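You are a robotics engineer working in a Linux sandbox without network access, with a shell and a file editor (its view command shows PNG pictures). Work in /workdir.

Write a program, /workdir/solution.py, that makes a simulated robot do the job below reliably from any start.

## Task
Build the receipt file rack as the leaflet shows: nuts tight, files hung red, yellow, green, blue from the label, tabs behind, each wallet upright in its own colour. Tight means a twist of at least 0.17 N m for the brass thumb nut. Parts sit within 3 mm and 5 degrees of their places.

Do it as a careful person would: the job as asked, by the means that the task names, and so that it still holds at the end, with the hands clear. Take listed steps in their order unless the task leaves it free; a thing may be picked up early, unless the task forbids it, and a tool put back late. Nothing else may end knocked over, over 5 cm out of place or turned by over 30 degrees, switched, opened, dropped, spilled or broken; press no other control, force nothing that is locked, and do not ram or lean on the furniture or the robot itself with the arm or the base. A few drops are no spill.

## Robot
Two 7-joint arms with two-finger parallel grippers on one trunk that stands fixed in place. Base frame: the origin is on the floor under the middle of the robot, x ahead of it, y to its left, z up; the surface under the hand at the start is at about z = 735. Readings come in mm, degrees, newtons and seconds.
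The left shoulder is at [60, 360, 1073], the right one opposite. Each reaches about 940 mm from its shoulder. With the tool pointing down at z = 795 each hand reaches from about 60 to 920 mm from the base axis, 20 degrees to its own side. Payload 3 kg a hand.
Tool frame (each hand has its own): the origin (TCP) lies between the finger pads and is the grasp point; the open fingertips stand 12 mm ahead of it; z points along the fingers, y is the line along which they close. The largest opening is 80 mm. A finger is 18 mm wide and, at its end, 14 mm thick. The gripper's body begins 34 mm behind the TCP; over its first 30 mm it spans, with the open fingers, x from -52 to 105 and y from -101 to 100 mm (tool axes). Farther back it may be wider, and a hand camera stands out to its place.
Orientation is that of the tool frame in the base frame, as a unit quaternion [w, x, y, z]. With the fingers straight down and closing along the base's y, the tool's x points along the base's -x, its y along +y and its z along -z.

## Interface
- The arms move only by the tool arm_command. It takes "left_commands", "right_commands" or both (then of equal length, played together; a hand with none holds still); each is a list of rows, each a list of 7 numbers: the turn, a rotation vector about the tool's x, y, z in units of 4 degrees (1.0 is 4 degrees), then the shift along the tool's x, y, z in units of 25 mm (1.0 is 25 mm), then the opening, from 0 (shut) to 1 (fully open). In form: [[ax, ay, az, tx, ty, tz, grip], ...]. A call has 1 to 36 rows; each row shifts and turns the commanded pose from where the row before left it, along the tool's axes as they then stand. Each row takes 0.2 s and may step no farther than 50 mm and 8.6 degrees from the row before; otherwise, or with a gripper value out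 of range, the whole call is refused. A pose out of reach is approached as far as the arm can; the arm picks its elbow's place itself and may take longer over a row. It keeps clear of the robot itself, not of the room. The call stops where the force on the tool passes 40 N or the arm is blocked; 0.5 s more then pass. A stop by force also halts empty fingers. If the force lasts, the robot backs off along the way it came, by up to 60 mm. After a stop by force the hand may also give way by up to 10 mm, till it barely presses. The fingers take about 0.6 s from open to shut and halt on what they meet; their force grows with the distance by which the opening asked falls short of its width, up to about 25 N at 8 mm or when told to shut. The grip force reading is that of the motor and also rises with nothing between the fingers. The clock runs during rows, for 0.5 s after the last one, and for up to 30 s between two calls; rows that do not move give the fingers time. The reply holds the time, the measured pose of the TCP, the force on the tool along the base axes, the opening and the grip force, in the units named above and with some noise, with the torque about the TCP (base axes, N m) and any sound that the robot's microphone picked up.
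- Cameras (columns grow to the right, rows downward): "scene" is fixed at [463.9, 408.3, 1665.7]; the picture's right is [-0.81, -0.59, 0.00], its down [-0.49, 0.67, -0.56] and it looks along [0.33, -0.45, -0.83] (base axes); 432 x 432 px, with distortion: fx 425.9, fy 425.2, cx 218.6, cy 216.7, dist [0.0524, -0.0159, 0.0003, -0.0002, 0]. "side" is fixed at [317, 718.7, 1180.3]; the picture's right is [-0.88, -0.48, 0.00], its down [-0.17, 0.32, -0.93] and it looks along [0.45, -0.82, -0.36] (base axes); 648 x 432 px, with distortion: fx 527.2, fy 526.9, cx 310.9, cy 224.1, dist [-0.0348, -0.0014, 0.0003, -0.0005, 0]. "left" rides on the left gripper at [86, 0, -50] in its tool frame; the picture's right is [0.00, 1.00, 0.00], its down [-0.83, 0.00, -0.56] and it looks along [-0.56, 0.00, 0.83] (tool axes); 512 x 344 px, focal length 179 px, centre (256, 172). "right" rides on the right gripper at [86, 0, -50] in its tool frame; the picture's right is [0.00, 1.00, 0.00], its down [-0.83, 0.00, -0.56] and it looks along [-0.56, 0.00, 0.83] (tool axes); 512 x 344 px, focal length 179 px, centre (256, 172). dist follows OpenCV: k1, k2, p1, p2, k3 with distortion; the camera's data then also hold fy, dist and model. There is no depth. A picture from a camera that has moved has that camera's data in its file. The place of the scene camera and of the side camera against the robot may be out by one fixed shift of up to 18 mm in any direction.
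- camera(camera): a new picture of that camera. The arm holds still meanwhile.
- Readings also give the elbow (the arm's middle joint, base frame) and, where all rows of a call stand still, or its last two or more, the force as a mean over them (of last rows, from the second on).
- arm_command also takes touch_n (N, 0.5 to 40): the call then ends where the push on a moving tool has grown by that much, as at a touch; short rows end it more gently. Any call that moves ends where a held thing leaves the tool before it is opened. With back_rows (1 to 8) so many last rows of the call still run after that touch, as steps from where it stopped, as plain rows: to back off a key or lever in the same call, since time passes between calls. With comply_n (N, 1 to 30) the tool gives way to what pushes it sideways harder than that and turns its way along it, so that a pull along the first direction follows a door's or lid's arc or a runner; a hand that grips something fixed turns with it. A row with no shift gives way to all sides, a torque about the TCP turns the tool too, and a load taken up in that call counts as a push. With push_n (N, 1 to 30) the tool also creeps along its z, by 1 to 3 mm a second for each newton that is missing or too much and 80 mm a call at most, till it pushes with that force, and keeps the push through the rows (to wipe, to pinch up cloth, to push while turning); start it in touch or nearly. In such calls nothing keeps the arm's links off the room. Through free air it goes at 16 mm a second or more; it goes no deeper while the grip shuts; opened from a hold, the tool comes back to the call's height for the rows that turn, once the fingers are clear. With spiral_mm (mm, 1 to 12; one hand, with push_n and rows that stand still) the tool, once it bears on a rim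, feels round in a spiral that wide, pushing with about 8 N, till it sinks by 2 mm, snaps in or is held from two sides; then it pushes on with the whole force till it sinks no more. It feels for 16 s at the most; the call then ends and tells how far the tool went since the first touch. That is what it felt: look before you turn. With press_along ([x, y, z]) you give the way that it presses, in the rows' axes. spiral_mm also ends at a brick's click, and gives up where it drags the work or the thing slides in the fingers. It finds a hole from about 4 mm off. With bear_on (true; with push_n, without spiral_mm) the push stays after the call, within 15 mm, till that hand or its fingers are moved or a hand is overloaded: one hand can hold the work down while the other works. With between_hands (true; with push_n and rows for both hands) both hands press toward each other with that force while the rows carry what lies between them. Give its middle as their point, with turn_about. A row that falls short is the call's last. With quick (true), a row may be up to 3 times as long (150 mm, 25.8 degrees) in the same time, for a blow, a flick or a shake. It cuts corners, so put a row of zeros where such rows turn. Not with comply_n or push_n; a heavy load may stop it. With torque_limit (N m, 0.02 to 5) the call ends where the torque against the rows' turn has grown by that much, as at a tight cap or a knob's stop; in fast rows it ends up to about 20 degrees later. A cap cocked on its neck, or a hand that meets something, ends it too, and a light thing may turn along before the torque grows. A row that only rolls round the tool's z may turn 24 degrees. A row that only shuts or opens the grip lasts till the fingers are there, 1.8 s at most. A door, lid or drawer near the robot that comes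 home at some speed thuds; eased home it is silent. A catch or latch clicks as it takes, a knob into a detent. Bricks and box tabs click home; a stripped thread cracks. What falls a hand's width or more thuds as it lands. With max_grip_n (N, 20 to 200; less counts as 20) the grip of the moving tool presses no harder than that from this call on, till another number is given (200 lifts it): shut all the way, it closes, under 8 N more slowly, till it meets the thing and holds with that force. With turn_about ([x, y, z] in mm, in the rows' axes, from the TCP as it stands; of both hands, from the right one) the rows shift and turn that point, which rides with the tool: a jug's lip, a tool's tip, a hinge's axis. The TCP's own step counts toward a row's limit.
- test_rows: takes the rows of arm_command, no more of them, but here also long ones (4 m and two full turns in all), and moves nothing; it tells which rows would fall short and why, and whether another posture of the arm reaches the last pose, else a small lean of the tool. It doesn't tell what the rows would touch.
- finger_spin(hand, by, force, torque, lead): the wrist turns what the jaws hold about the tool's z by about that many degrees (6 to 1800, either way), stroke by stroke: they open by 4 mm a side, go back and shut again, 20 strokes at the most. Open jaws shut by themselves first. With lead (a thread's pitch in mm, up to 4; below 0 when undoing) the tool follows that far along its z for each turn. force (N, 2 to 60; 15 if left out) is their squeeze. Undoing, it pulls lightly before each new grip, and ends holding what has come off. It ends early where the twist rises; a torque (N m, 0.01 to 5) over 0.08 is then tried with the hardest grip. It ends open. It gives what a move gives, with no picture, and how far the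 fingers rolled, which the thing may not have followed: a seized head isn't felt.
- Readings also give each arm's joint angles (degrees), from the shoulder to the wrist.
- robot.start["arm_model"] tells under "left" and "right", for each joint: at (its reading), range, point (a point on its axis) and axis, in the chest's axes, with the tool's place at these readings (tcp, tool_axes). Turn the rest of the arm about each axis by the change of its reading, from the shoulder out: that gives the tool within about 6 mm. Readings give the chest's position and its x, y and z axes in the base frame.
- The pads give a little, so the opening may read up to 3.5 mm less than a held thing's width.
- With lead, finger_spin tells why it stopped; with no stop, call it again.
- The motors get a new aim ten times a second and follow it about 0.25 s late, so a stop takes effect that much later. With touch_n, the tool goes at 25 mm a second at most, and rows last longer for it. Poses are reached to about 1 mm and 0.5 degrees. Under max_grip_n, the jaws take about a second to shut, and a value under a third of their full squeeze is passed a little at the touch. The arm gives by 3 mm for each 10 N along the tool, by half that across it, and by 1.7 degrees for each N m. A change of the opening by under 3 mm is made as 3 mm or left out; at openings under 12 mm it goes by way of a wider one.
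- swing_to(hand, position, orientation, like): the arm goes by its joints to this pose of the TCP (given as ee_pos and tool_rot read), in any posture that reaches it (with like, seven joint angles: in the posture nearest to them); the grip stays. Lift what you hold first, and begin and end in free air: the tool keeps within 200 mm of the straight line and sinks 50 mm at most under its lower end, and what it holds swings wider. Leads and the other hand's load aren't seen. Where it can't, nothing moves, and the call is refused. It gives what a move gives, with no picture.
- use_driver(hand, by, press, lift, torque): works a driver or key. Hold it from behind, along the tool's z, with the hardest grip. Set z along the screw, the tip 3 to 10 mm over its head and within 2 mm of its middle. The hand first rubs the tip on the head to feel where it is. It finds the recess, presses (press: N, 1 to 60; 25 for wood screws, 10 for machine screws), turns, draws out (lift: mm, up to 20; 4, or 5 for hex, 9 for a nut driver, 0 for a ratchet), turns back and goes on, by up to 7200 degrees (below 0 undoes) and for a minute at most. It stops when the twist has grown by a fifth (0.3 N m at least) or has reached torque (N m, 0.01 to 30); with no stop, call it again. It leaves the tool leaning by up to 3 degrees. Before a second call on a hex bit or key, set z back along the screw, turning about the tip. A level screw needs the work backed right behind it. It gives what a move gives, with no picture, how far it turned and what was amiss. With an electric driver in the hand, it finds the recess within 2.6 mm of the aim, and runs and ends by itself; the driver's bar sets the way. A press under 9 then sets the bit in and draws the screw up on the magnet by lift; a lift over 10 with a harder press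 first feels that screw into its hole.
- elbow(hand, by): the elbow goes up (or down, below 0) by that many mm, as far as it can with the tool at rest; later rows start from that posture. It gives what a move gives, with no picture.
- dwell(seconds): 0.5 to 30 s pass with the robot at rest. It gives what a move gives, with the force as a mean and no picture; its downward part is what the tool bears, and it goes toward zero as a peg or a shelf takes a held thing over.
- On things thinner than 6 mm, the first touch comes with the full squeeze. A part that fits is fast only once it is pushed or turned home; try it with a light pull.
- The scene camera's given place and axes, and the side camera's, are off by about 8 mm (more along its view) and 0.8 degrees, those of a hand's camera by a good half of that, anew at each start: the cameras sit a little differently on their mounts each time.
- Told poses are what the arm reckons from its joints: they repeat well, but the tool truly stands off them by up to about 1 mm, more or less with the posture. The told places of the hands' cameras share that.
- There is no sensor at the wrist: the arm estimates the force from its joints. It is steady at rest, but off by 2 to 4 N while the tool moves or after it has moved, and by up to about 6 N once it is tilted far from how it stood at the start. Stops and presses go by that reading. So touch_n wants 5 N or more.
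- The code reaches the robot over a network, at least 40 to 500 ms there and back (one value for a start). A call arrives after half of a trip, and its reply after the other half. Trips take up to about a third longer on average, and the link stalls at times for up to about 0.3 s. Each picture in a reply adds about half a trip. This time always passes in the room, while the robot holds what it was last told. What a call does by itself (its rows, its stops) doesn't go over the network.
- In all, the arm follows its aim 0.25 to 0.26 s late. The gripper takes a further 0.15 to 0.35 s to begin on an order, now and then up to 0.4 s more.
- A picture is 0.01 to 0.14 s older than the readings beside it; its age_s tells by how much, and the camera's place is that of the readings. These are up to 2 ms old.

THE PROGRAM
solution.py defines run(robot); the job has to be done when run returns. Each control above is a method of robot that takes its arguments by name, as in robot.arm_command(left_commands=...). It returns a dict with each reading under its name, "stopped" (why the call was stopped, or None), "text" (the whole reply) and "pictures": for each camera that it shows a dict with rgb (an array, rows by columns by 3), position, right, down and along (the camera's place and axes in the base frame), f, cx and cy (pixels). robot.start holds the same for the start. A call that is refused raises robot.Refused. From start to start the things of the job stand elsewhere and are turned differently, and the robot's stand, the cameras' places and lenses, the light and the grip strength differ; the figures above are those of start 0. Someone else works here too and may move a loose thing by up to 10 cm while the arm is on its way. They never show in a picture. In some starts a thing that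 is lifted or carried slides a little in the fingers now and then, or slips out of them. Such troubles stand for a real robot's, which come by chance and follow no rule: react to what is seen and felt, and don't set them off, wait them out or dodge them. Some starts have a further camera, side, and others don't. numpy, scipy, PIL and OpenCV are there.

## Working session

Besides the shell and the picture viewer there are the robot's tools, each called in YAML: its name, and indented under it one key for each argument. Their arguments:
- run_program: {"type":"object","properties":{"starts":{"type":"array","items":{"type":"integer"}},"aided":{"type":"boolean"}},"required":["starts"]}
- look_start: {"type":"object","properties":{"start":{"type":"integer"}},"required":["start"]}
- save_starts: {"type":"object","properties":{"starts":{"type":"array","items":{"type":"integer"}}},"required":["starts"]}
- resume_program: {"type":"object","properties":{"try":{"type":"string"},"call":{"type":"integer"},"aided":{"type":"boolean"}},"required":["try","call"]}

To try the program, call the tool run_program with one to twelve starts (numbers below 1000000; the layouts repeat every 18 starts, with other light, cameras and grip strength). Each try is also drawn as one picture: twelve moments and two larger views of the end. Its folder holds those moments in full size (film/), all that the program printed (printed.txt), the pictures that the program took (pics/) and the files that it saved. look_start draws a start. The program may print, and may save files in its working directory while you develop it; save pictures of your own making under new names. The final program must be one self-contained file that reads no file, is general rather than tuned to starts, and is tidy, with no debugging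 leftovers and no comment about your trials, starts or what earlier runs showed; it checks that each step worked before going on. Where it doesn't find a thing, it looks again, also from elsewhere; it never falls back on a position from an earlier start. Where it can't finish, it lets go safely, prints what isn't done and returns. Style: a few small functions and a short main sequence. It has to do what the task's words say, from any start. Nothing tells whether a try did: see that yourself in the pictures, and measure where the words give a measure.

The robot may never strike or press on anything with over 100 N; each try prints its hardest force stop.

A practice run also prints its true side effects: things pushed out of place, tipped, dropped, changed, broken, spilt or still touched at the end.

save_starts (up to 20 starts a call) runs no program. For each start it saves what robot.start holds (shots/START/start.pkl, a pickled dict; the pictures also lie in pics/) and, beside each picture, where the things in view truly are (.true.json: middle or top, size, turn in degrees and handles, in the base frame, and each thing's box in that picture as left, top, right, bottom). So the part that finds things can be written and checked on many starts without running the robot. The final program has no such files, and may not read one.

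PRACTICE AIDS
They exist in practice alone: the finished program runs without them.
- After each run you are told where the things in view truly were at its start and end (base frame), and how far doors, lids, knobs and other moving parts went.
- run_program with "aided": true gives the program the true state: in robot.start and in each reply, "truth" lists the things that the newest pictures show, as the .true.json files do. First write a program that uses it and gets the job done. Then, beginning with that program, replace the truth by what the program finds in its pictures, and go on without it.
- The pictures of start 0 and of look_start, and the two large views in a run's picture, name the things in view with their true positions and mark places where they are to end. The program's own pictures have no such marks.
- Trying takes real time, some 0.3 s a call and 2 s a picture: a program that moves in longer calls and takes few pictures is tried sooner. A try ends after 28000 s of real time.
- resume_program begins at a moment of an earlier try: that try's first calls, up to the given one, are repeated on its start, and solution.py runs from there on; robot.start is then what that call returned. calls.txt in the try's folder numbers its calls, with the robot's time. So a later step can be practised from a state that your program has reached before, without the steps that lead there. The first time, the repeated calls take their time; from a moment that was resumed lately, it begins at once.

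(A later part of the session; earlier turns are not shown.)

run_program:
  starts: [0,3,4,8,5,22]
  aided: true

```text
start 0: the program ran to its end; ended at 539 s after 347 calls; force stops 0; side effects: none; picture: runs/040_start0/film.png
truly, at the start (base frame, mm): granite weight middle [614.0, -413.0, 759.0], turned -114.0 degrees; square post middle [720.0, -268.0, 826.0], turned -90.0 degrees; square post middle [775.0, -268.0, 826.0], turned -90.0 degrees; square post middle [830.0, -268.0, 826.0], turned -90.0 degrees; square post middle [885.0, -268.0, 826.0], turned -90.0 degrees; file rail middle [610.0, -86.0, 755.0], turned -90.0 degrees; file rail middle [657.0, -86.0, 755.0], turned -90.0 degrees; red receipt file middle [795.0, 187.0, 817.0], turned 0.0 degrees; red paper wallet middle [810.0, -383.0, 812.0], turned 0.0 degrees; yellow receipt file middle [795.0, 319.0, 817.0], turned 0.0 degrees; yellow paper wallet middle [810.0, -487.0, 812.0], turned 0.0 degrees; green receipt file middle [795.0, 121.0, 817.0], turned 0.0 degrees; green paper wallet middle [810.0, -331.0, 812.0], turned 0.0 degrees; blue receipt file middle [795.0, 253.0, 817.0], turned 0.0 degrees; blue paper wallet middle [810.0, -435.0, 812.0], turned 0.0 degrees; brass thumb nut middle [630.0, 279.0, 751.0], turned -90.0 degrees
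truly, at the end (base frame, mm): granite weight middle [802.0, -88.0, 765.0], turned 90.0 degrees; square post middle [854.0, 18.0, 832.0], turned -90.0 degrees; square post middle [728.0, -46.0, 772.0], turned -21.0 degrees; square post middle [830.0, -268.0, 826.0], turned -90.0 degrees; square post middle [885.0, -268.0, 826.0], turned -90.0 degrees; file rail middle [620.0, -88.0, 755.0], turned -91.0 degrees; file rail middle [657.0, -86.0, 755.0], turned -90.0 degrees; red receipt file middle [795.0, 187.0, 817.0], turned 0.0 degrees; red paper wallet middle [810.0, -383.0, 812.0], turned 0.0 degrees; yellow receipt file middle [795.0, 319.0, 817.0], turned 0.0 degrees; yellow paper wallet middle [810.0, -487.0, 812.0], turned 0.0 degrees; green receipt file middle [795.0, 121.0, 817.0], turned 0.0 degrees; green paper wallet middle [810.0, -331.0, 812.0], turned 0.0 degrees; blue receipt file middle [795.0, 253.0, 817.0], turned 0.0 degrees; blue paper wallet middle [810.0, -435.0, 812.0], turned 0.0 degrees; brass thumb nut middle [630.0, 279.0, 751.0], turned -90.0 degrees
the weight: the weight slipped out of the fingers
the near left post: the post slipped out of the fingers
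the near left post: the post lies where the hands cannot take it
the near left post: the post lies where the hands cannot take it
the near left post: the post lies where the hands cannot take it
the near left post: the post lies where the hands cannot take it
the near left post: the post lies where the hands cannot take it
the near left post: the post lies where the hands cannot take it
NOT DONE the near left post

start 3: the program ran to its end; ended at 520 s after 361 calls; force stops 0; side effects: fr post2 is still touched; picture: runs/040_start3/film.png
truly, at the start (base frame, mm): granite weight middle [672.0, -371.0, 759.0], turned -108.0 degrees; square post middle [720.0, -168.0, 826.0], turned -90.0 degrees; square post middle [775.0, -168.0, 826.0], turned -90.0 degrees; square post middle [830.0, -168.0, 826.0], turned -90.0 degrees; square post middle [885.0, -168.0, 826.0], turned -90.0 degrees; file rail middle [610.0, 14.0, 755.0], turned -90.0 degrees; file rail middle [657.0, 14.0, 755.0], turned -90.0 degrees; red receipt file middle [795.0, 287.0, 817.0], turned 0.0 degrees; red paper wallet middle [810.0, -283.0, 812.0], turned 0.0 degrees; yellow receipt file middle [795.0, 419.0, 817.0], turned 0.0 degrees; yellow paper wallet middle [810.0, -387.0, 812.0], turned 0.0 degrees; green receipt file middle [795.0, 221.0, 817.0], turned 0.0 degrees; green paper wallet middle [810.0, -231.0, 812.0], turned 0.0 degrees; blue receipt file middle [795.0, 353.0, 817.0], turned 0.0 degrees; blue paper wallet middle [810.0, -335.0, 812.0], turned 0.0 degrees; brass thumb nut middle [630.0, 379.0, 751.0], turned -90.0 degrees
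truly, at the end (base frame, mm): granite weight middle [801.0, 13.0, 765.0], turned -90.0 degrees; square post middle [854.0, 119.0, 832.0], turned -90.0 degrees; square post middle [690.0, 119.0, 832.0], turned -90.0 degrees; square post middle [642.0, -144.0, 898.0], turned 113.0 degrees; square post middle [885.0, -168.0, 826.0], turned -90.0 degrees; file rail middle [610.0, 13.0, 755.0], turned -90.0 degrees; file rail middle [657.0, 14.0, 755.0], turned -90.0 degrees; red receipt file middle [795.0, 287.0, 817.0], turned 0.0 degrees; red paper wallet middle [810.0, -283.0, 812.0], turned 0.0 degrees; yellow receipt file middle [795.0, 419.0, 817.0], turned 0.0 degrees; yellow paper wallet middle [810.0, -387.0, 812.0], turned 0.0 degrees; green receipt file middle [795.0, 221.0, 817.0], turned 0.0 degrees; green paper wallet middle [810.0, -231.0, 812.0], turned 0.0 degrees; blue receipt file middle [795.0, 353.0, 817.0], turned 0.0 degrees; blue paper wallet middle [810.0, -335.0, 812.0], turned 0.0 degrees; brass thumb nut middle [630.0, 379.0, 751.0], turned -90.0 degrees
the weight: the right hand met something on its way
the weight: the right hand met something on its way
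the weight: the weight slipped out of the fingers
the far left post: the right hand met something on its way
the far left post: the right hand met something on its way
the near right post: the post slipped out of the fingers
the near right post: the right hand met something on its way
the near right post: the right hand met something on its way
the near right post: the right hand met something on its way
the near right post: the right hand met something on its way
the near right post: the right hand met something on its way
the near right post: the right hand met something on its way
NOT DONE the near right post

start 4: the program ran to its end; ended at 599 s after 411 calls; force stops 0; side effects: none; picture: runs/040_start4/film.png
truly, at the start (base frame, mm): granite weight middle [645.0, -433.0, 759.0], turned -115.0 degrees; square post middle [720.0, -218.0, 826.0], turned -90.0 degrees; square post middle [775.0, -218.0, 826.0], turned -90.0 degrees; square post middle [830.0, -218.0, 826.0], turned -90.0 degrees; square post middle [885.0, -218.0, 826.0], turned -90.0 degrees; file rail middle [610.0, -36.0, 755.0], turned -90.0 degrees; file rail middle [657.0, -36.0, 755.0], turned -90.0 degrees; red receipt file middle [795.0, 237.0, 817.0], turned 0.0 degrees; red paper wallet middle [810.0, -333.0, 812.0], turned 0.0 degrees; yellow receipt file middle [795.0, 369.0, 817.0], turned 0.0 degrees; yellow paper wallet middle [810.0, -437.0, 812.0], turned 0.0 degrees; green receipt file middle [795.0, 171.0, 817.0], turned 0.0 degrees; green paper wallet middle [810.0, -281.0, 812.0], turned 0.0 degrees; blue receipt file middle [795.0, 303.0, 817.0], turned 0.0 degrees; blue paper wallet middle [810.0, -385.0, 812.0], turned 0.0 degrees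; brass thumb nut middle [630.0, 329.0, 751.0], turned -90.0 degrees
truly, at the end (base frame, mm): granite weight middle [802.0, -38.0, 765.0], turned -90.0 degrees; square post middle [854.0, 68.0, 832.0], turned -90.0 degrees; square post middle [690.0, 68.0, 832.0], turned -90.0 degrees; square post middle [690.0, -144.0, 832.0], turned 90.0 degrees; square post middle [854.0, -144.0, 832.0], turned -90.0 degrees; file rail middle [773.0, -143.0, 905.0], turned 180.0 degrees; file rail middle [773.0, 67.0, 905.0], turned 0.0 degrees; red receipt file middle [795.0, 237.0, 817.0], turned 0.0 degrees; red paper wallet middle [810.0, -333.0, 812.0], turned 0.0 degrees; yellow receipt file middle [795.0, 369.0, 817.0], turned 0.0 degrees; yellow paper wallet middle [810.0, -437.0, 812.0], turned 0.0 degrees; green receipt file middle [795.0, 171.0, 817.0], turned 0.0 degrees; green paper wallet middle [810.0, -281.0, 812.0], turned 0.0 degrees; blue receipt file middle [795.0, 303.0, 817.0], turned 0.0 degrees; blue paper wallet middle [810.0, -385.0, 812.0], turned 0.0 degrees; brass thumb nut middle [630.0, 329.0, 751.0], turned -90.0 degrees
the near left post: no post stands where one was expected
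the near right post: the post slipped out of the fingers
the right rail: the rail slipped out of the fingers
the right rail: the right hand met something on its way
the right rail: the right hand met something on its way

start 8: the program ran to its end; ended at 344 s after 258 calls; force stops 0; side effects: none; picture: runs/040_start8/film.png
truly, at the start (base frame, mm): granite weight middle [623.0, -286.0, 759.0], turned -12.0 degrees; square post middle [720.0, -118.0, 826.0], turned -90.0 degrees; square post middle [775.0, -118.0, 826.0], turned -90.0 degrees; square post middle [830.0, -118.0, 826.0], turned -90.0 degrees; square post middle [885.0, -118.0, 826.0], turned -90.0 degrees; file rail middle [610.0, 64.0, 755.0], turned -90.0 degrees; file rail middle [657.0, 64.0, 755.0], turned -90.0 degrees; red receipt file middle [795.0, 337.0, 817.0], turned 0.0 degrees; red paper wallet middle [810.0, -233.0, 812.0], turned 0.0 degrees; yellow receipt file middle [795.0, 469.0, 817.0], turned 0.0 degrees; yellow paper wallet middle [810.0, -337.0, 812.0], turned 0.0 degrees; green receipt file middle [795.0, 271.0, 817.0], turned 0.0 degrees; green paper wallet middle [810.0, -181.0, 812.0], turned 0.0 degrees; blue receipt file middle [795.0, 403.0, 817.0], turned 0.0 degrees; blue paper wallet middle [810.0, -285.0, 812.0], turned 0.0 degrees; brass thumb nut middle [630.0, 429.0, 751.0], turned -90.0 degrees
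truly, at the end (base frame, mm): granite weight middle [802.0, 60.0, 765.0], turned 90.0 degrees; square post middle [714.0, -15.0, 772.0], turned 63.0 degrees; square post middle [775.0, -118.0, 826.0], turned -90.0 degrees; square post middle [830.0, -118.0, 826.0], turned -90.0 degrees; square post middle [885.0, -118.0, 826.0], turned -90.0 degrees; file rail middle [610.0, 64.0, 755.0], turned -90.0 degrees; file rail middle [657.0, 64.0, 755.0], turned -90.0 degrees; red receipt file middle [795.0, 337.0, 817.0], turned 0.0 degrees; red paper wallet middle [810.0, -233.0, 812.0], turned 0.0 degrees; yellow receipt file middle [795.0, 469.0, 817.0], turned 0.0 degrees; yellow paper wallet middle [810.0, -337.0, 812.0], turned 0.0 degrees; green receipt file middle [795.0, 271.0, 817.0], turned 0.0 degrees; green paper wallet middle [810.0, -181.0, 812.0], turned 0.0 degrees; blue receipt file middle [795.0, 403.0, 817.0], turned 0.0 degrees; blue paper wallet middle [810.0, -285.0, 812.0], turned 0.0 degrees; brass thumb nut middle [630.0, 429.0, 751.0], turned -90.0 degrees
the far left post: the post slipped out of the fingers
the far left post: the post lies where the hands cannot take it
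the far left post: the post lies where the hands cannot take it
the far left post: the post lies where the hands cannot take it
the far left post: the post lies where the hands cannot take it
the far left post: the post lies where the hands cannot take it
the far left post: the post lies where the hands cannot take it
NOT DONE the far left post

start 5: the program ran to its end; ended at 458 s after 311 calls; force stops 0; side effects: none; picture: runs/040_start5/film.png
truly, at the start (base frame, mm): granite weight middle [626.0, -325.0, 759.0], turned 152.0 degrees; square post middle [720.0, -168.0, 826.0], turned -90.0 degrees; square post middle [775.0, -168.0, 826.0], turned -90.0 degrees; square post middle [830.0, -168.0, 826.0], turned -90.0 degrees; square post middle [885.0, -168.0, 826.0], turned -90.0 degrees; file rail middle [610.0, 14.0, 755.0], turned -90.0 degrees; file rail middle [657.0, 14.0, 755.0], turned -90.0 degrees; red receipt file middle [795.0, 287.0, 817.0], turned 0.0 degrees; red paper wallet middle [810.0, -283.0, 812.0], turned 0.0 degrees; yellow receipt file middle [795.0, 419.0, 817.0], turned 0.0 degrees; yellow paper wallet middle [810.0, -387.0, 812.0], turned 0.0 degrees; green receipt file middle [795.0, 221.0, 817.0], turned 0.0 degrees; green paper wallet middle [810.0, -231.0, 812.0], turned 0.0 degrees; blue receipt file middle [795.0, 353.0, 817.0], turned 0.0 degrees; blue paper wallet middle [810.0, -335.0, 812.0], turned 0.0 degrees; brass thumb nut middle [630.0, 379.0, 751.0], turned -90.0 degrees
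truly, at the end (base frame, mm): granite weight middle [801.0, 13.0, 765.0], turned -90.0 degrees; square post middle [854.0, 116.0, 832.0], turned -90.0 degrees; square post middle [690.0, 116.0, 832.0], turned -90.0 degrees; square post middle [690.0, -93.0, 832.0], turned -90.0 degrees; square post middle [854.0, -93.0, 832.0], turned -90.0 degrees; file rail middle [772.0, -92.0, 905.0], turned 180.0 degrees; file rail middle [773.0, 113.0, 905.0], turned 0.0 degrees; red receipt file middle [795.0, 287.0, 817.0], turned 0.0 degrees; red paper wallet middle [810.0, -283.0, 812.0], turned 0.0 degrees; yellow receipt file middle [795.0, 419.0, 817.0], turned 0.0 degrees; yellow paper wallet middle [810.0, -387.0, 812.0], turned 0.0 degrees; green receipt file middle [795.0, 221.0, 817.0], turned 0.0 degrees; green paper wallet middle [810.0, -231.0, 812.0], turned 0.0 degrees; blue receipt file middle [795.0, 353.0, 817.0], turned 0.0 degrees; blue paper wallet middle [810.0, -335.0, 812.0], turned 0.0 degrees; brass thumb nut middle [630.0, 379.0, 751.0], turned -90.0 degrees
the weight: the weight slipped out of the fingers

start 22: the program ran to its end; ended at 389 s after 310 calls; force stops 0; side effects: none; picture: runs/040_start22/film.png
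truly, at the start (base frame, mm): granite weight middle [645.0, -433.0, 759.0], turned -115.0 degrees; square post middle [720.0, -218.0, 826.0], turned -90.0 degrees; square post middle [775.0, -218.0, 826.0], turned -90.0 degrees; square post middle [830.0, -218.0, 826.0], turned -90.0 degrees; square post middle [885.0, -218.0, 826.0], turned -90.0 degrees; file rail middle [610.0, -36.0, 755.0], turned -90.0 degrees; file rail middle [657.0, -36.0, 755.0], turned -90.0 degrees; red receipt file middle [795.0, 237.0, 817.0], turned 0.0 degrees; red paper wallet middle [810.0, -333.0, 812.0], turned 0.0 degrees; yellow receipt file middle [795.0, 369.0, 817.0], turned 0.0 degrees; yellow paper wallet middle [810.0, -437.0, 812.0], turned 0.0 degrees; green receipt file middle [795.0, 171.0, 817.0], turned 0.0 degrees; green paper wallet middle [810.0, -281.0, 812.0], turned 0.0 degrees; blue receipt file middle [795.0, 303.0, 817.0], turned 0.0 degrees; blue paper wallet middle [810.0, -385.0, 812.0], turned 0.0 degrees; brass thumb nut middle [630.0, 329.0, 751.0], turned -90.0 degrees
truly, at the end (base frame, mm): granite weight middle [803.0, -38.0, 765.0], turned -90.0 degrees; square post middle [854.0, 67.0, 832.0], turned -90.0 degrees; square post middle [767.0, -112.0, 772.0], turned 57.0 degrees; square post middle [830.0, -218.0, 826.0], turned -90.0 degrees; square post middle [885.0, -218.0, 826.0], turned -90.0 degrees; file rail middle [610.0, -36.0, 755.0], turned -90.0 degrees; file rail middle [657.0, -36.0, 755.0], turned -90.0 degrees; red receipt file middle [795.0, 237.0, 817.0], turned 0.0 degrees; red paper wallet middle [810.0, -333.0, 812.0], turned 0.0 degrees; yellow receipt file middle [795.0, 369.0, 817.0], turned 0.0 degrees; yellow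 paper wallet middle [810.0, -437.0, 812.0], turned 0.0 degrees; green receipt file middle [795.0, 171.0, 817.0], turned 0.0 degrees; green paper wallet middle [810.0, -281.0, 812.0], turned 0.0 degrees; blue receipt file middle [795.0, 303.0, 817.0], turned 0.0 degrees; blue paper wallet middle [810.0, -385.0, 812.0], turned 0.0 degrees; brass thumb nut middle [630.0, 329.0, 751.0], turned -90.0 degrees
the near left post: the post slipped out of the fingers
the near left post: the post lies where the hands cannot take it
the near left post: the post lies where the hands cannot take it
the near left post: the post lies where the hands cannot take it
the near left post: the post lies where the hands cannot take it
the near left post: the post lies where the hands cannot take it
the near left post: the post lies where the hands cannot take it
NOT DONE the near left post
```

```bash
cd /workdir; grep -v "^\[[0-9]*\]   [lr] " runs/040_start3/log.txt | cut -c1-260 | head -150
```

```text
[7] locate base 7 [800.66  12.08 766.    -0.31] 0.86 0.87
[22] calibrate [-0.92  0.01 -2.26 -0.33 -0.25 -0.17  0.06  1.4   0.35  0.4 ] 0.99
[23] == checkpoint 0 call 23 t 27.8
[42] calibrate [-3.49 -0.79 -0.85  0.2  -0.74 -0.21 -0.38  1.03  0.02 -0.06] 1.0
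[43] == checkpoint 1 call 43 t 56.4
[47] base 47 [800.66  13.7  766.01   0.05] 1.0
[54] base 54 [772.73  13.76 766.     0.08] 1.0
[55] == checkpoint 2 call 55 t 79.1
[59] locate blue file 59 [796.51 353.29 869.    -0.03] 0.76 0.74
[62] locate green file 62 [796.19 220.32 869.     0.04] 0.74 0.57
[65] locate yellow file 65 [796.75 419.66 869.     0.2 ] 0.65 0.65
[68] locate red file 68 [796.82 286.63 869.     0.28] 0.77 0.84
[73] locate blue wallet 73 [ 808.65 -335.04  880.     -0.47] 0.63 0.87
[76] locate green wallet 76 [ 810.76 -231.44  880.      0.38] 0.49 0.8
[79] locate yellow wallet 79 [ 810.44 -387.15  880.     -0.61] 0.58 0.83
[82] locate red wallet 82 [ 809.92 -283.64  880.      0.12] 0.59 0.89
[83] == checkpoint 3 call 83 t 107.5
[86] base 86 [772.38  13.36 766.     0.05] 1.0
[90] locate weight 90 [ 673.52 -371.76  774.     72.26] 0.98 0.96
[94] locate weight 94 [ 673.3  -371.85  774.     72.28] 1.0 0.99
[104] locate weight 104 [ 627.6  -328.38  774.     70.61] 0.97 0.97
[109] locate weight 109 [ 628.13 -329.49  774.     70.68] 1.0 0.99
[116]    TEXT the right forearm leant on something, up to 35 N
[116] the weight: the right hand met something on its way
[116]   where glide:177 <- move:181 <- take_weight:817 <- set_weight:865 <- attempt:1503
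[116] REPORT left [ 479.  350. 1040.    0.    0.   -0.] False
[116] REPORT right [ 613. -327.  918.   59.   23.   -1.] False
[117] TRUTH [([618.0, -321.0, 759.0], -109.0, 0)]
[130] match weight [124, 127, 130] [ 618.98 -322.14  759.45   70.8     0.16   -0.24] 0.99 0.87 0.91
[130] hunted weight [ 618.91 -322.16  774.45   70.8     0.16   -0.24] 0.29
[133] base 133 [772.63  13.59 765.98   0.01] 1.0
[137] locate weight 137 [ 618.94 -322.28  774.45   70.84] 0.98 0.99
[141] locate weight 141 [ 619.04 -322.14  774.45   71.13] 1.0 0.99
[151] locate weight 151 [ 615.45 -320.25  774.45   69.57] 0.98 0.95
[152]    TEXT the right forearm leant on something, up to 18 N
[152] the weight: the right hand met something on its way
[152]   where glide:177 <- move:181 <- grasp:617 <- take_weight:825 <- set_weight:865 <- attempt:1503
[152] REPORT left [ 480.  350. 1040.    0.   -0.    0.] False
[152] REPORT right [ 612. -328.  819.   70.   22.    1.] False
[153] TRUTH [([615.0, -320.0, 759.0], -111.0, 0)]
[154]    TEXT the right forearm leant on something, up to 12 N
[155]    TEXT the right forearm leant on something, up to 9 N
[156]    TEXT the right forearm leant on something, up to 11 N
[166] match weight [160, 163, 166] [ 615.73 -320.91  759.49   69.58    0.24    0.87] 0.99 0.91 0.92
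[166] hunted weight [ 615.93 -321.05  774.49   69.58    0.24    0.87] 0.9
[169] base 169 [772.72  13.69 765.99  -0.01] 1.0
[173] locate weight 173 [ 615.49 -321.24  774.49   69.33] 0.97 0.95
[177] locate weight 177 [ 615.35 -320.31  774.49   69.56] 0.99 0.97
[181] INJECT weight 1 17
[183] LOST weight [ 598.57 -250.84  804.7    69.6     0.1     0.08] 0.0 after 4.4 [-16.9  69.2  30.2]
[183] the weight: the weight slipped out of the fingers
[183]   where send:167 <- _logged:1603 <- glide:176 <- carry_weight:834 <- set_weight:866 <- attempt:1503
[183] REPORT left [ 480.  350. 1040.    0.   -0.    0.] False
[183] REPORT right [ 596. -258.  803.   70.   22.    0.] False
[184] TRUTH [([597.0, -309.0, 759.0], -111.0, 0)]
[196] match weight [190, 193, 196] [ 598.15 -309.88  759.38   69.64    0.65   -0.25] 0.99 0.96 0.85
[196] hunted weight [ 598.04 -310.02  774.38   69.64    0.65   -0.25] 0.7
[199] base 199 [772.65  14.02 766.    -0.  ] 1.0
[203] locate weight 203 [ 598.26 -309.48  774.38   69.48] 0.98 0.86
[207] locate weight 207 [ 597.98 -309.14  774.38   69.45] 0.99 0.96
[215] sight weight 215 [ 0.73  0.03 -0.47 -0.2   0.09  0.04] 0.85
[224] weight high -0.27
[226] == checkpoint 4 call 226 t 329.5
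[230] post 230 [-0.1   0.15 -0.12  0.05] 0.83
[237] sight post 237 [-0.06  0.01  0.19  0.    0.18  0.29] 1.04
[237] base 237 [773.08  11.96 766.     0.1 ] 1.0
[240] post rest -0.32
[243]    TEXT the right forearm leant on something, up to 61 N
[243] the far left post: the right hand met something on its way
[243]   where glide:177 <- move:181 <- park:584 <- use:571 <- take_post:885 <- set_post:927 <- attempt:1503
[243] REPORT left [ 480.  350. 1040.    0.   -0.    0.] False
[243] REPORT right [ 492. -320. 1028.    0.    2.   -0.] False
[244] TRUTH [([690.0, 119.0, 832.0], -90.0, 0), ([775.0, -168.0, 826.0], -90.0, 0), ([830.0, -168.0, 826.0], -90.0, 0), ([885.0, -168.0, 826.0], -90.0, 0)]
[247]    TEXT the right forearm leant on something, up to 33 N
[247] the far left post: the right hand met something on its way
[247]   where glide:177 <- move:181 <- park:584 <- recover:1448 <- attempt:1502
[247] REPORT left [ 480.  349. 1040.    0.   -0.    0.] False
[247] REPORT right [ 484. -340. 1036.    0.    1.   -0.] False
[248] TRUTH [([690.0, 119.0, 832.0], -90.0, 0), ([775.0, -168.0, 826.0], -90.0, 0), ([830.0, -168.0, 826.0], -90.0, 0), ([885.0, -168.0, 826.0], -90.0, 0)]
[261] match post [255, 258, 261] [637.61 306.9  791.01 -99.65 -43.84  -1.42] 0.87 0.45 0.38
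[265] post 265 [0.68 0.39 0.1  0.  ] 0.89
[273] sight post 273 [-0.04  0.16  0.16  0.01 -0.17 -0.1 ] 1.0
[273] base 273 [772.92  12.27 766.     0.02] 1.0
[277] post rest 0.11
[280] == checkpoint 5 call 280 t 405.2
[286] post 286 [ 2.83 -0.    0.45  0.02] 0.98
[293] sight post 293 [-0.15 -0.03  0.7   0.01 -0.96 -0.11] 0.98
[293] base 293 [772.91  11.74 766.     0.15] 0.99
[296] post rest 0.68
[299] == checkpoint 6 call 299 t 433.5
[304] post 304 [ 2.88 -0.09  0.49  0.02] 0.87
[309] INJECT post 3 7
[311] LOST post [691.04 -94.35 942.28   0.14   0.24   0.08] 0.0 after 6.1 [-143.    73.4   46.9]
[311] the near right post: the post slipped out of the fingers
[311]   where send:167 <- _logged:1603 <- glide:176 <- move:181 <- plant_post:904 <- set_post:928 <- attempt:1503
[311] REPORT left [ 480.  350. 1041.   -0.   -0.    0.] False
[311] REPORT right [691. -94. 931.   0.  28.   0.] False
[312] TRUTH [([854.0, 119.0, 832.0], -90.0, 0), ([690.0, 119.0, 832.0], -90.0, 0), ([612.0, -134.0, 750.0], 1.0, 90), ([885.0, -168.0, 826.0], -90.0, 0)]
[324] match post [318, 321, 324] [ 671.04 -135.03  751.79  -83.9    88.81   83.72] 0.92 0.68 0.6
[333] match post [327, 330, 333, 318, 321, 324] [ 668.35 -135.13  750.16  -95.3    89.72   95.27] 0.92 0.68 0.63
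[333] boss [np.float64(0.11), np.float64(0.11), np.float64(0.12), np.float64(0.12)] [ 592.35 -135.08  750.12  -95.3    89.72   95.27]
[333] hunted post [ 592.35 -135.08  750.12  -95.3    89.72   95.27] 90.03
[334] test 22 every row is in reach
[334] transfer right [ 629.34 -135.15  760.53  179.8   -30.03   -0.33] [ 690.72 -226.7   859.      0.09   60.     -0.  ] [-10.39   0.   -37.     0.    60.     0.  ] 835.53
[339]    TEXT the right forearm leant on something, up to 15 N
[339] the near right post: the right hand met something on its way
[339]   where glide:177 <- move:181 <- put_down:1364 <- transfer:1412 <- recover:1457 <- attempt:1502
[339] REPORT left [ 480.  350. 1040.   -0.   -0.    0.] False
[339] REPORT right [ 651. -168.  852.  113.    3.   -0.] 11.3
[340] TRUTH [([854.0, 119.0, 832.0], -90.0, 0), ([690.0, 119.0, 832.0], -90.0, 0), ([644.0, -148.0, 853.0], 113.0, 57), ([885.0, -168.0, 826.0], -90.0, 0)]
[341]    TEXT the right forearm leant on something, up to 9 N
[342] test 8 every row is in reach
[343]    TEXT the right forearm leant on something, up to 31 N
[343] the near right post: the right hand met something on its way
[343]   where glide:177 <- move:181 <- put_down:1364 <- put_back:1376 <- recover:1446 <- attempt:1502
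[343] REPORT left [ 480.  351. 1040.   -0.   -0.    0.] False
[343] REPORT right [ 650. -166.  854.  113.    4.    0.] 11.3
[344] TRUTH [([854.0, 119.0, 832.0], -90.0, 0), ([690.0, 119.0, 832.0], -90.0, 0), ([642.0, -147.0, 855.0], 114.0, 56), ([885.0, -168.0, 826.0], -90.0, 0)]
[346] test 8 every row is in reach
[347]    TEXT the right forearm leant on something, up to 18 N
[347] the near right post: the right hand met something on its way
[347]   where glide:177 <- move:181 <- put_down:1364 <- put_back:1376 <- recover:1446 <- attempt:1502
[347] REPORT left [ 480.  350. 1040.   -0.   -0.    0.] False
[347] REPORT right [ 650. -165.  859.  114.    4.   -0.] 11.3
[348] TRUTH [([854.0, 119.0, 832.0], -90.0, 0), ([690.0, 119.0, 832.0], -90.0, 0), ([641.0, -146.0, 860.0], 113.0, 56), ([885.0, -168.0, 826.0], -90.0, 0)]
[349]    TEXT the right forearm leant on something, up to 5 N
[350] test 8 every row is in reach
[351]    TEXT the right forearm leant on something, up to 14 N
[351] the near right post: the right hand met something on its way
[351]   where glide:177 <- move:181 <- put_down:1364 <- put_back:1376 <- recover:1446 <- attempt:1502
[351] REPORT left [ 480.  351. 1040.   -0.   -0.    0.] False
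[351] REPORT right [ 650. -164.  871.  114.    4.   -0.] 11.3
[352] TRUTH [([854.0, 119.0, 832.0], -90.0, 0), ([690.0, 119.0, 832.0], -90.0, 0), ([642.0, -145.0, 872.0], 113.0, 56), ([885.0, -168.0, 826.0], -90.0, 0)]
[354] test 8 every row is in reach
[355]    TEXT the right forearm leant on something, up to 10 N
[355] the near right post: the right hand met something on its way
[355]   where glide:177 <- move:181 <- put_down:1364 <- put_back:1376 <- recover:1446 <- attempt:1502
[355] REPORT left [ 480.  350. 1040.   -0.   -0.    0.] False
[355] REPORT right [ 649. -164.  890.  113.    4.   -0.] 11.3
[356] TRUTH [([854.0, 119.0, 832.0], -90.0, 0), ([690.0, 119.0, 832.0], -90.0, 0), ([641.0, -144.0, 891.0], 113.0, 56), ([885.0, -168.0, 826.0], -90.0, 0)]
[358] test 8 every row is in reach
[359]    TEXT the right forearm leant on something, up to 15 N
[359] the near right post: the right hand met something on its way
[359]   where glide:177 <- move:181 <- put_down:1364 <- put_back:1376 <- recover:1446 <- attempt:1502
[359] REPORT left [ 480.  351. 1040.   -0.   -0.    0.] False
[359] REPORT right [ 650. -163.  897.  113.    4.   -0.] 11.3
[360] TRUTH [([854.0, 119.0, 832.0], -90.0, 0), ([690.0, 119.0, 832.0], -90.0, 0), ([642.0, -144.0, 898.0], 113.0, 56), ([885.0, -168.0, 826.0], -90.0, 0)]
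[360] NOT DONE the near right post
[361] == checkpoint end call 361 t 519.8
```

```bash
cd /workdir && for s in 0 8 22; do echo "## $s"; grep "INJECT\|LOST\|TRUTH\|hunted\|boss\|transfer\|test" runs/040_start$s/log.txt | cut -c1-260 | head -14; done
```

```text
## 0
[98] INJECT weight 10 16
[100] LOST weight [ 598.36 -119.11  804.93   66.2     0.1    -0.09] 0.0 after 6.2 [-15.9 294.   30.8]
[101] TRUTH [([567.0, -154.0, 755.0], -89.0, 13)]
[113] hunted weight [ 564.   -154.7   771.12  -89.4    -0.04    9.76] 9.76
[114] test 12 every row is in reach
[114] transfer right [ 565.02 -154.68  765.21  -89.4    -0.04    9.76] [ 635.94 -356.26  768.      0.13   -0.      0.  ] [ 0.  0. -6.  0. -0.  0.] 790.21
[130] hunted weight [ 636.27 -355.28  774.78    0.55    0.15   -0.39] 0.42
[207] INJECT post 3 11
[209] LOST post [725.86 -97.58 941.92   0.06  -0.12  -0.25] 5.3 after 6.2 [-52.3 171.6  46.9]
[210] TRUTH [([854.0, 18.0, 832.0], -90.0, 0), ([735.0, -117.0, 847.0], -85.0, 15), ([830.0, -268.0, 826.0], -90.0, 0), ([885.0, -268.0, 826.0], -90.0, 0)]
[233] boss [np.float64(0.13), np.float64(0.13), np.float64(0.32), np.float64(0.32)] [ 737.47 -126.66  771.5  -174.32  -16.53  -89.7 ]
[233] hunted post [722.66  24.61 770.73   5.68  16.53 -90.3 ] 90.29
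[233]   where transfer:1413 <- recover:1457 <- attempt:1502
[234] TRUTH [([854.0, 18.0, 832.0], -90.0, 0), ([728.0, -46.0, 772.0], -21.0, 90), ([830.0, -268.0, 826.0], -90.0, 0), ([885.0, -268.0, 826.0], -90.0, 0)]
## 8
[121] INJECT post 1 11
[123] LOST post [710.16  -3.9  942.55   0.06  -0.09   0.22] 0.0 after 5.0 [-11.8 114.6  47.1]
[124] TRUTH [([714.0, -15.0, 772.0], 63.0, 90), ([775.0, -118.0, 826.0], -90.0, 0), ([830.0, -118.0, 826.0], -90.0, 0), ([885.0, -118.0, 826.0], -90.0, 0)]
[145] boss [np.float64(0.33), np.float64(0.33), np.float64(0.25), np.float64(0.25)] [ 716.28   54.33  770.08 -178.4    68.07   89.57]
[145] hunted post [716.28  54.33 770.08   1.13  21.93 -89.83] 89.84
[145]   where transfer:1413 <- recover:1457 <- attempt:1502
[146] TRUTH [([714.0, -15.0, 772.0], 63.0, 90), ([775.0, -118.0, 826.0], -90.0, 0), ([830.0, -118.0, 826.0], -90.0, 0), ([885.0, -118.0, 826.0], -90.0, 0)]
[167] boss [np.float64(0.23), np.float64(0.23), np.float64(0.22), np.float64(0.22)] [ 716.17   54.3   772.54 -179.03  -25.95   89.69]
[167] hunted post [716.17  54.3  772.54   0.97  25.95 -89.69] 89.73
[167]   where transfer:1413 <- recover:1457 <- attempt:1502
[168] TRUTH [([714.0, -15.0, 772.0], 63.0, 90), ([775.0, -118.0, 826.0], -90.0, 0), ([830.0, -118.0, 826.0], -90.0, 0), ([885.0, -118.0, 826.0], -90.0, 0)]
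[190] boss [np.float64(0.26), np.float64(0.26), np.float64(0.3), np.float64(0.3)] [716.48  53.7  770.95   0.96  28.43 -90.14]
[190] hunted post [716.48  53.7  770.95   0.96  28.43 -90.14] 90.12
[190]   where transfer:1413 <- recover:1457 <- attempt:1502
## 22
[173] INJECT post 0 11
[175] LOST post [ 751.63 -134.25  943.33   -0.06   -0.09    0.25] 0.0 after 4.5 [-25.6  85.3  47.2]
[176] TRUTH [([854.0, 67.0, 832.0], -90.0, 0), ([767.0, -112.0, 772.0], 57.0, 90), ([830.0, -218.0, 826.0], -90.0, 0), ([885.0, -218.0, 826.0], -90.0, 0)]
[197] boss [np.float64(0.27), np.float64(0.27), np.float64(0.25), np.float64(0.25)] [ 769.86 -195.89  772.09    0.78  -55.74   90.72]
[197] hunted post [ 769.86 -195.89  772.09   -0.09   34.26   90.49] 90.41
[197]   where transfer:1413 <- recover:1457 <- attempt:1502
[198] TRUTH [([854.0, 67.0, 832.0], -90.0, 0), ([767.0, -112.0, 772.0], 57.0, 90), ([830.0, -218.0, 826.0], -90.0, 0), ([885.0, -218.0, 826.0], -90.0, 0)]
[219] boss [np.float64(0.22), np.float64(0.22), np.float64(0.26), np.float64(0.26)] [ 770.3  -196.15  770.      0.01   25.53   90.38]
[219] hunted post [ 770.3  -196.15  770.      0.01   25.53   90.38] 90.35
[219]   where transfer:1413 <- recover:1457 <- attempt:1502
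[220] TRUTH [([854.0, 67.0, 832.0], -90.0, 0), ([767.0, -112.0, 772.0], 57.0, 90), ([830.0, -218.0, 826.0], -90.0, 0), ([885.0, -218.0, 826.0], -90.0, 0)]
[242] boss [np.float64(0.28), np.float64(0.28), np.float64(0.24), np.float64(0.24)] [ 770.71 -196.26  770.69    2.41  -56.97   92.11]
[242] hunted post [ 770.71 -196.26  770.69   -0.11   33.01   91.37] 91.15
[242]   where transfer:1413 <- recover:1457 <- attempt:1502
```

```bash
cd /workdir && awk '$1>=104 && $1<=120' runs/040_start3/elbow.txt; echo; awk '$1>=140 && $1<=160' runs/040_start3/elbow.txt; echo;  awk '$1>=220 && $1<=250' runs/040_start3/elbow.txt; echo;  awk '$1>=333 && $1<=345' runs/040_start3/elbow.txt
```

```text
105 r [ 611. -328.  929.   72.   21.   -0.] elbow [ 198. -405. 1366.] j [-40.  13.  40. 131.  22.  34. -91.]
106 r [ 608. -328.  903.   -0.   15.   -0.] elbow [ 202. -363. 1367.] j [ -6.  11.   9. 138. -10.  16.  11.]
107 r [ 608. -328.  904.    0.   15.   -0.] elbow [ 202. -363. 1367.] j [ -6.  11.   9. 138. -10.  16.  11.]
108 r [ 608. -328.  904.    0.   15.   -0.] elbow [ 202. -363. 1367.] j [ -6.  11.   9. 138. -10.  16.  11.]
110 r [ 629. -330.  801.    0.   25.   -0.] elbow [ 289. -336. 1304.] j [ 10.  30. -10. 135. -21. -11.  24.]
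111 r [ 628. -329.  803.   -0.   25.    0.] elbow [ 288. -337. 1305.] j [  9.  30. -10. 135. -21. -11.  24.]
112 r [ 628. -330.  789.   -0.   25.    0.] elbow [ 298. -334. 1295.] j [ 10.  33. -10. 135. -21. -13.  24.]
113 r [ 628. -330.  789.   -0.   25.    0.] elbow [ 299. -333. 1294.] j [ 10.  33. -10. 135. -21. -13.  24.]
114 r [ 616. -321.  788.   -0.   26.    0.] elbow [ 295. -321. 1297.] j [ 14.  32. -13. 137. -19. -16.  24.]
115 r [ 611. -321.  898.    0.   25.    0.] elbow [ 210. -353. 1363.] j [  4.  13.  -3. 142. -19.   0.  21.]
116 r [ 613. -327.  918.   59.   23.   -1.] elbow [ 197. -473. 1347.] j [-64.  24.  63. 135.  -3.  23. -61.]
118 l [ 480.  350. 1040.    0.   -0.    0.] elbow [  29.  364. 1398.] j [  3. -20.  -2. 145.  -1.  55.   2.]
119 r [ 613. -327.  919.   59.   22.   -1.] elbow [ 197. -472. 1347.] j [-64.  24.  63. 135.  -3.  23. -61.]
120 r [ 480. -349. 1040.    0.   -0.   -0.] elbow [  39. -469. 1380.] j [-132.   28.  136.  144.  -22.   59.   19.]

140 r [ 599. -322.  905.   -0.   15.    0.] elbow [ 194. -349. 1371.] j [  6.  10.  -2. 140.  -2.  16.   6.]
142 r [ 620. -322.  804.    0.   25.    0.] elbow [ 284. -332. 1309.] j [  9.  29.  -6. 138.  -7. -12.  12.]
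143 r [ 620. -322.  789.    0.   25.    0.] elbow [ 294. -330. 1299.] j [ 10.  32.  -6. 137.  -7. -13.  12.]
144 r [ 620. -322.  788.    0.   25.    0.] elbow [ 295. -330. 1298.] j [ 10.  32.  -7. 137.  -7. -14.  12.]
145 r [ 616. -321.  788.    0.   26.    0.] elbow [ 294. -326. 1298.] j [ 11.  32.  -7. 138.  -6. -15.  12.]
146 r [ 611. -319.  899.    0.   25.   -0.] elbow [ 208. -341. 1364.] j [ 12.  13.  -8. 142.  -6.   0.  11.]
147 r [ 612. -328.  854.   71.   22.    0.] elbow [ 240. -473. 1321.] j [-49.  29.  47. 132.   1.  23. -78.]
148 r [ 613. -328.  861.   71.   22.   -0.] elbow [ 236. -473. 1324.] j [-50.  29.  49. 132.   2.  23. -79.]
149 r [ 613. -329.  861.   71.   22.   -0.] elbow [ 236. -473. 1324.] j [-50.  29.  49. 132.   2.  24. -79.]
150 r [ 613. -329.  861.   71.   22.   -0.] elbow [ 236. -473. 1324.] j [-50.  29.  49. 132.   2.  24. -79.]
152 r [ 612. -328.  819.   70.   22.    1.] elbow [ 260. -481. 1301.] j [-45.  34.  43. 131.  -1.  19. -77.]
154 l [ 480.  350. 1040.    0.   -0.    0.] elbow [  30.  364. 1398.] j [  3. -20.  -2. 145.  -1.  55.   2.]
155 r [ 612. -328.  819.   70.   22.    1.] elbow [ 260. -481. 1301.] j [-45.  34.  43. 131.  -1.  19. -77.]
156 r [ 480. -350. 1039.   -0.    0.   -0.] elbow [  47. -161. 1332.] j [-65. -43.  61. 142.  40.  68. -29.]
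158 r [ 595. -403. 1025.    0.   -0.    0.] elbow [ 148. -367. 1387.] j [ -2.   1.  -2. 124.   0.  55.  -5.]
159 r [ 596. -403. 1024.    0.   -0.    0.] elbow [ 148. -367. 1387.] j [ -2.   1.  -2. 124.   0.  55.  -5.]

220 r [801.   4. 785.  91.  22.  -2.] elbow [ 365. -242. 1080.] j [ 19.  74.   9.  45.  14.  52. -77.]
221 r [801.   3. 823.  91.  22.  -2.] elbow [ 363. -246. 1112.] j [ 18.  69.   9.  50.  13.  53. -77.]
222 r [788.  13. 831.  -0.  20.   0.] elbow [ 306. -159. 1149.] j [ 46.  63. -27.  66.  19.  38.  23.]
223 r [798.  14. 808.  -0.  20.  -0.] elbow [ 316. -164. 1122.] j [ 44.  68. -26.  60.  19.  39.  24.]
224 r [798.  14. 794.  -0.  20.  -0.] elbow [ 319. -165. 1112.] j [ 43.  70. -25.  59.  19.  38.  24.]
225 r [798.  13. 834.  -0.  20.  -0.] elbow [ 313. -165. 1139.] j [ 44.  65. -26.  62.  18.  40.  24.]
226 r [798.  13. 834.  -0.  20.  -0.] elbow [ 313. -165. 1139.] j [ 44.  65. -26.  62.  18.  40.  24.]
227 r [ 685. -169.  950.    0.   28.   -0.] elbow [ 208. -237. 1337.] j [ 54.  23. -36. 123.  12.  12.  12.]
228 r [ 686. -169.  895.    0.   28.   -0.] elbow [ 235. -224. 1313.] j [ 48.  29. -29. 122.  16.   6.  10.]
229 r [ 686. -169.  895.    0.   28.   -0.] elbow [ 235. -224. 1313.] j [ 48.  29. -29. 122.  16.   6.   9.]
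231 r [ 720. -168.  885.    0.   28.   -0.] elbow [ 259. -222. 1292.] j [ 43.  34. -25. 114.  17.   8.   8.]
232 r [ 721. -169.  885.    0.   28.   -0.] elbow [ 260. -223. 1292.] j [ 43.  34. -25. 114.  17.   8.   8.]
233 r [ 721. -169.  903.    0.   28.   -0.] elbow [ 252. -225. 1300.] j [ 44.  32. -27. 115.  16.  10.   9.]
234 r [ 721. -168.  932.    0.   28.   -0.] elbow [ 239. -231. 1314.] j [ 47.  29. -30. 115.  14.  13.  10.]
235 r [691. 121. 915.   0.  28.  -0.] elbow [ 221. -116. 1220.] j [ 66.  51. -34.  82.  11.  32.  39.]
236 r [691. 120. 915.   0.  28.  -0.] elbow [ 221. -116. 1219.] j [ 66.  51. -34.  82.  11.  32.  39.]
238 r [691. 118. 909.   0.  28.  -0.] elbow [ 222. -116. 1218.] j [ 66.  51. -34.  83.  11.  32.  39.]
239 r [692. 117. 893.   0.  28.  -0.] elbow [ 222. -111. 1208.] j [ 66.  53. -35.  83.  13.  30.  38.]
240 r [692. 118. 890.   0.  28.  -0.] elbow [ 223. -110. 1206.] j [ 66.  54. -35.  82.  13.  30.  38.]
241 r [691. 118. 890.   0.  28.  -0.] elbow [ 223. -111. 1207.] j [ 66.  54. -35.  82.  13.  30.  38.]
242 r [681. 118. 937.   0.  28.  -0.] elbow [ 208. -119. 1236.] j [ 68.  48. -37.  86.  11.  33.  38.]
243 r [ 492. -320. 1028.    0.    2.   -0.] elbow [  60. -472. 1380.] j [ 56. -27. -49. 144. -25.  55.  24.]
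245 l [ 480.  349. 1040.    0.   -0.    0.] elbow [  30.  364. 1398.] j [  3. -20.  -2. 145.  -1.  55.   2.]
246 r [ 492. -320. 1028.    0.    2.   -0.] elbow [  60. -472. 1380.] j [ 56. -27. -49. 144. -25.  55.  24.]
247 r [ 484. -340. 1036.    0.    1.   -0.] elbow [  45. -470. 1380.] j [ 50. -28. -46. 144. -23.  58.  21.]
249 l [ 480.  349. 1040.    0.   -0.    0.] elbow [  30.  364. 1398.] j [  3. -20.  -2. 145.  -1.  55.   2.]
250 r [ 484. -340. 1036.    0.    1.   -0.] elbow [  45. -470. 1380.] j [ 50. -27. -46. 144. -23.  58.  21.]

336 r [ 617. -135.  783.  180.  -30.   -0.] elbow [ 296. -269. 1279.] j [ 23.  36.  -7. 116. -98.   5. -65.]
337 r [ 629. -135.  761.  180.  -30.   -0.] elbow [ 311. -266. 1259.] j [ 23.  41.  -7. 112. -99.   5. -63.]
338 r [ 629. -135.  760.  180.  -30.    0.] elbow [ 311. -266. 1259.] j [ 23.  41.  -7. 112. -99.   5. -64.]
339 r [ 651. -168.  852.  113.    3.   -0.] elbow [ 333. -507. 1177.] j [-43.  66.  72. 106. -67.  66. -59.]
341 l [ 480.  351. 1040.   -0.   -0.    0.] elbow [  31.  352. 1398.] j [ -3. -20.   4. 144.   1.  56.   0.]
343 r [ 650. -166.  854.  113.    4.    0.] elbow [ 332. -507. 1177.] j [-43.  66.  72. 106. -67.  66. -59.]
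345 l [ 480.  350. 1040.   -0.   -0.    0.] elbow [  31.  352. 1398.] j [ -3. -20.   4. 144.   1.  56.   0.]
```

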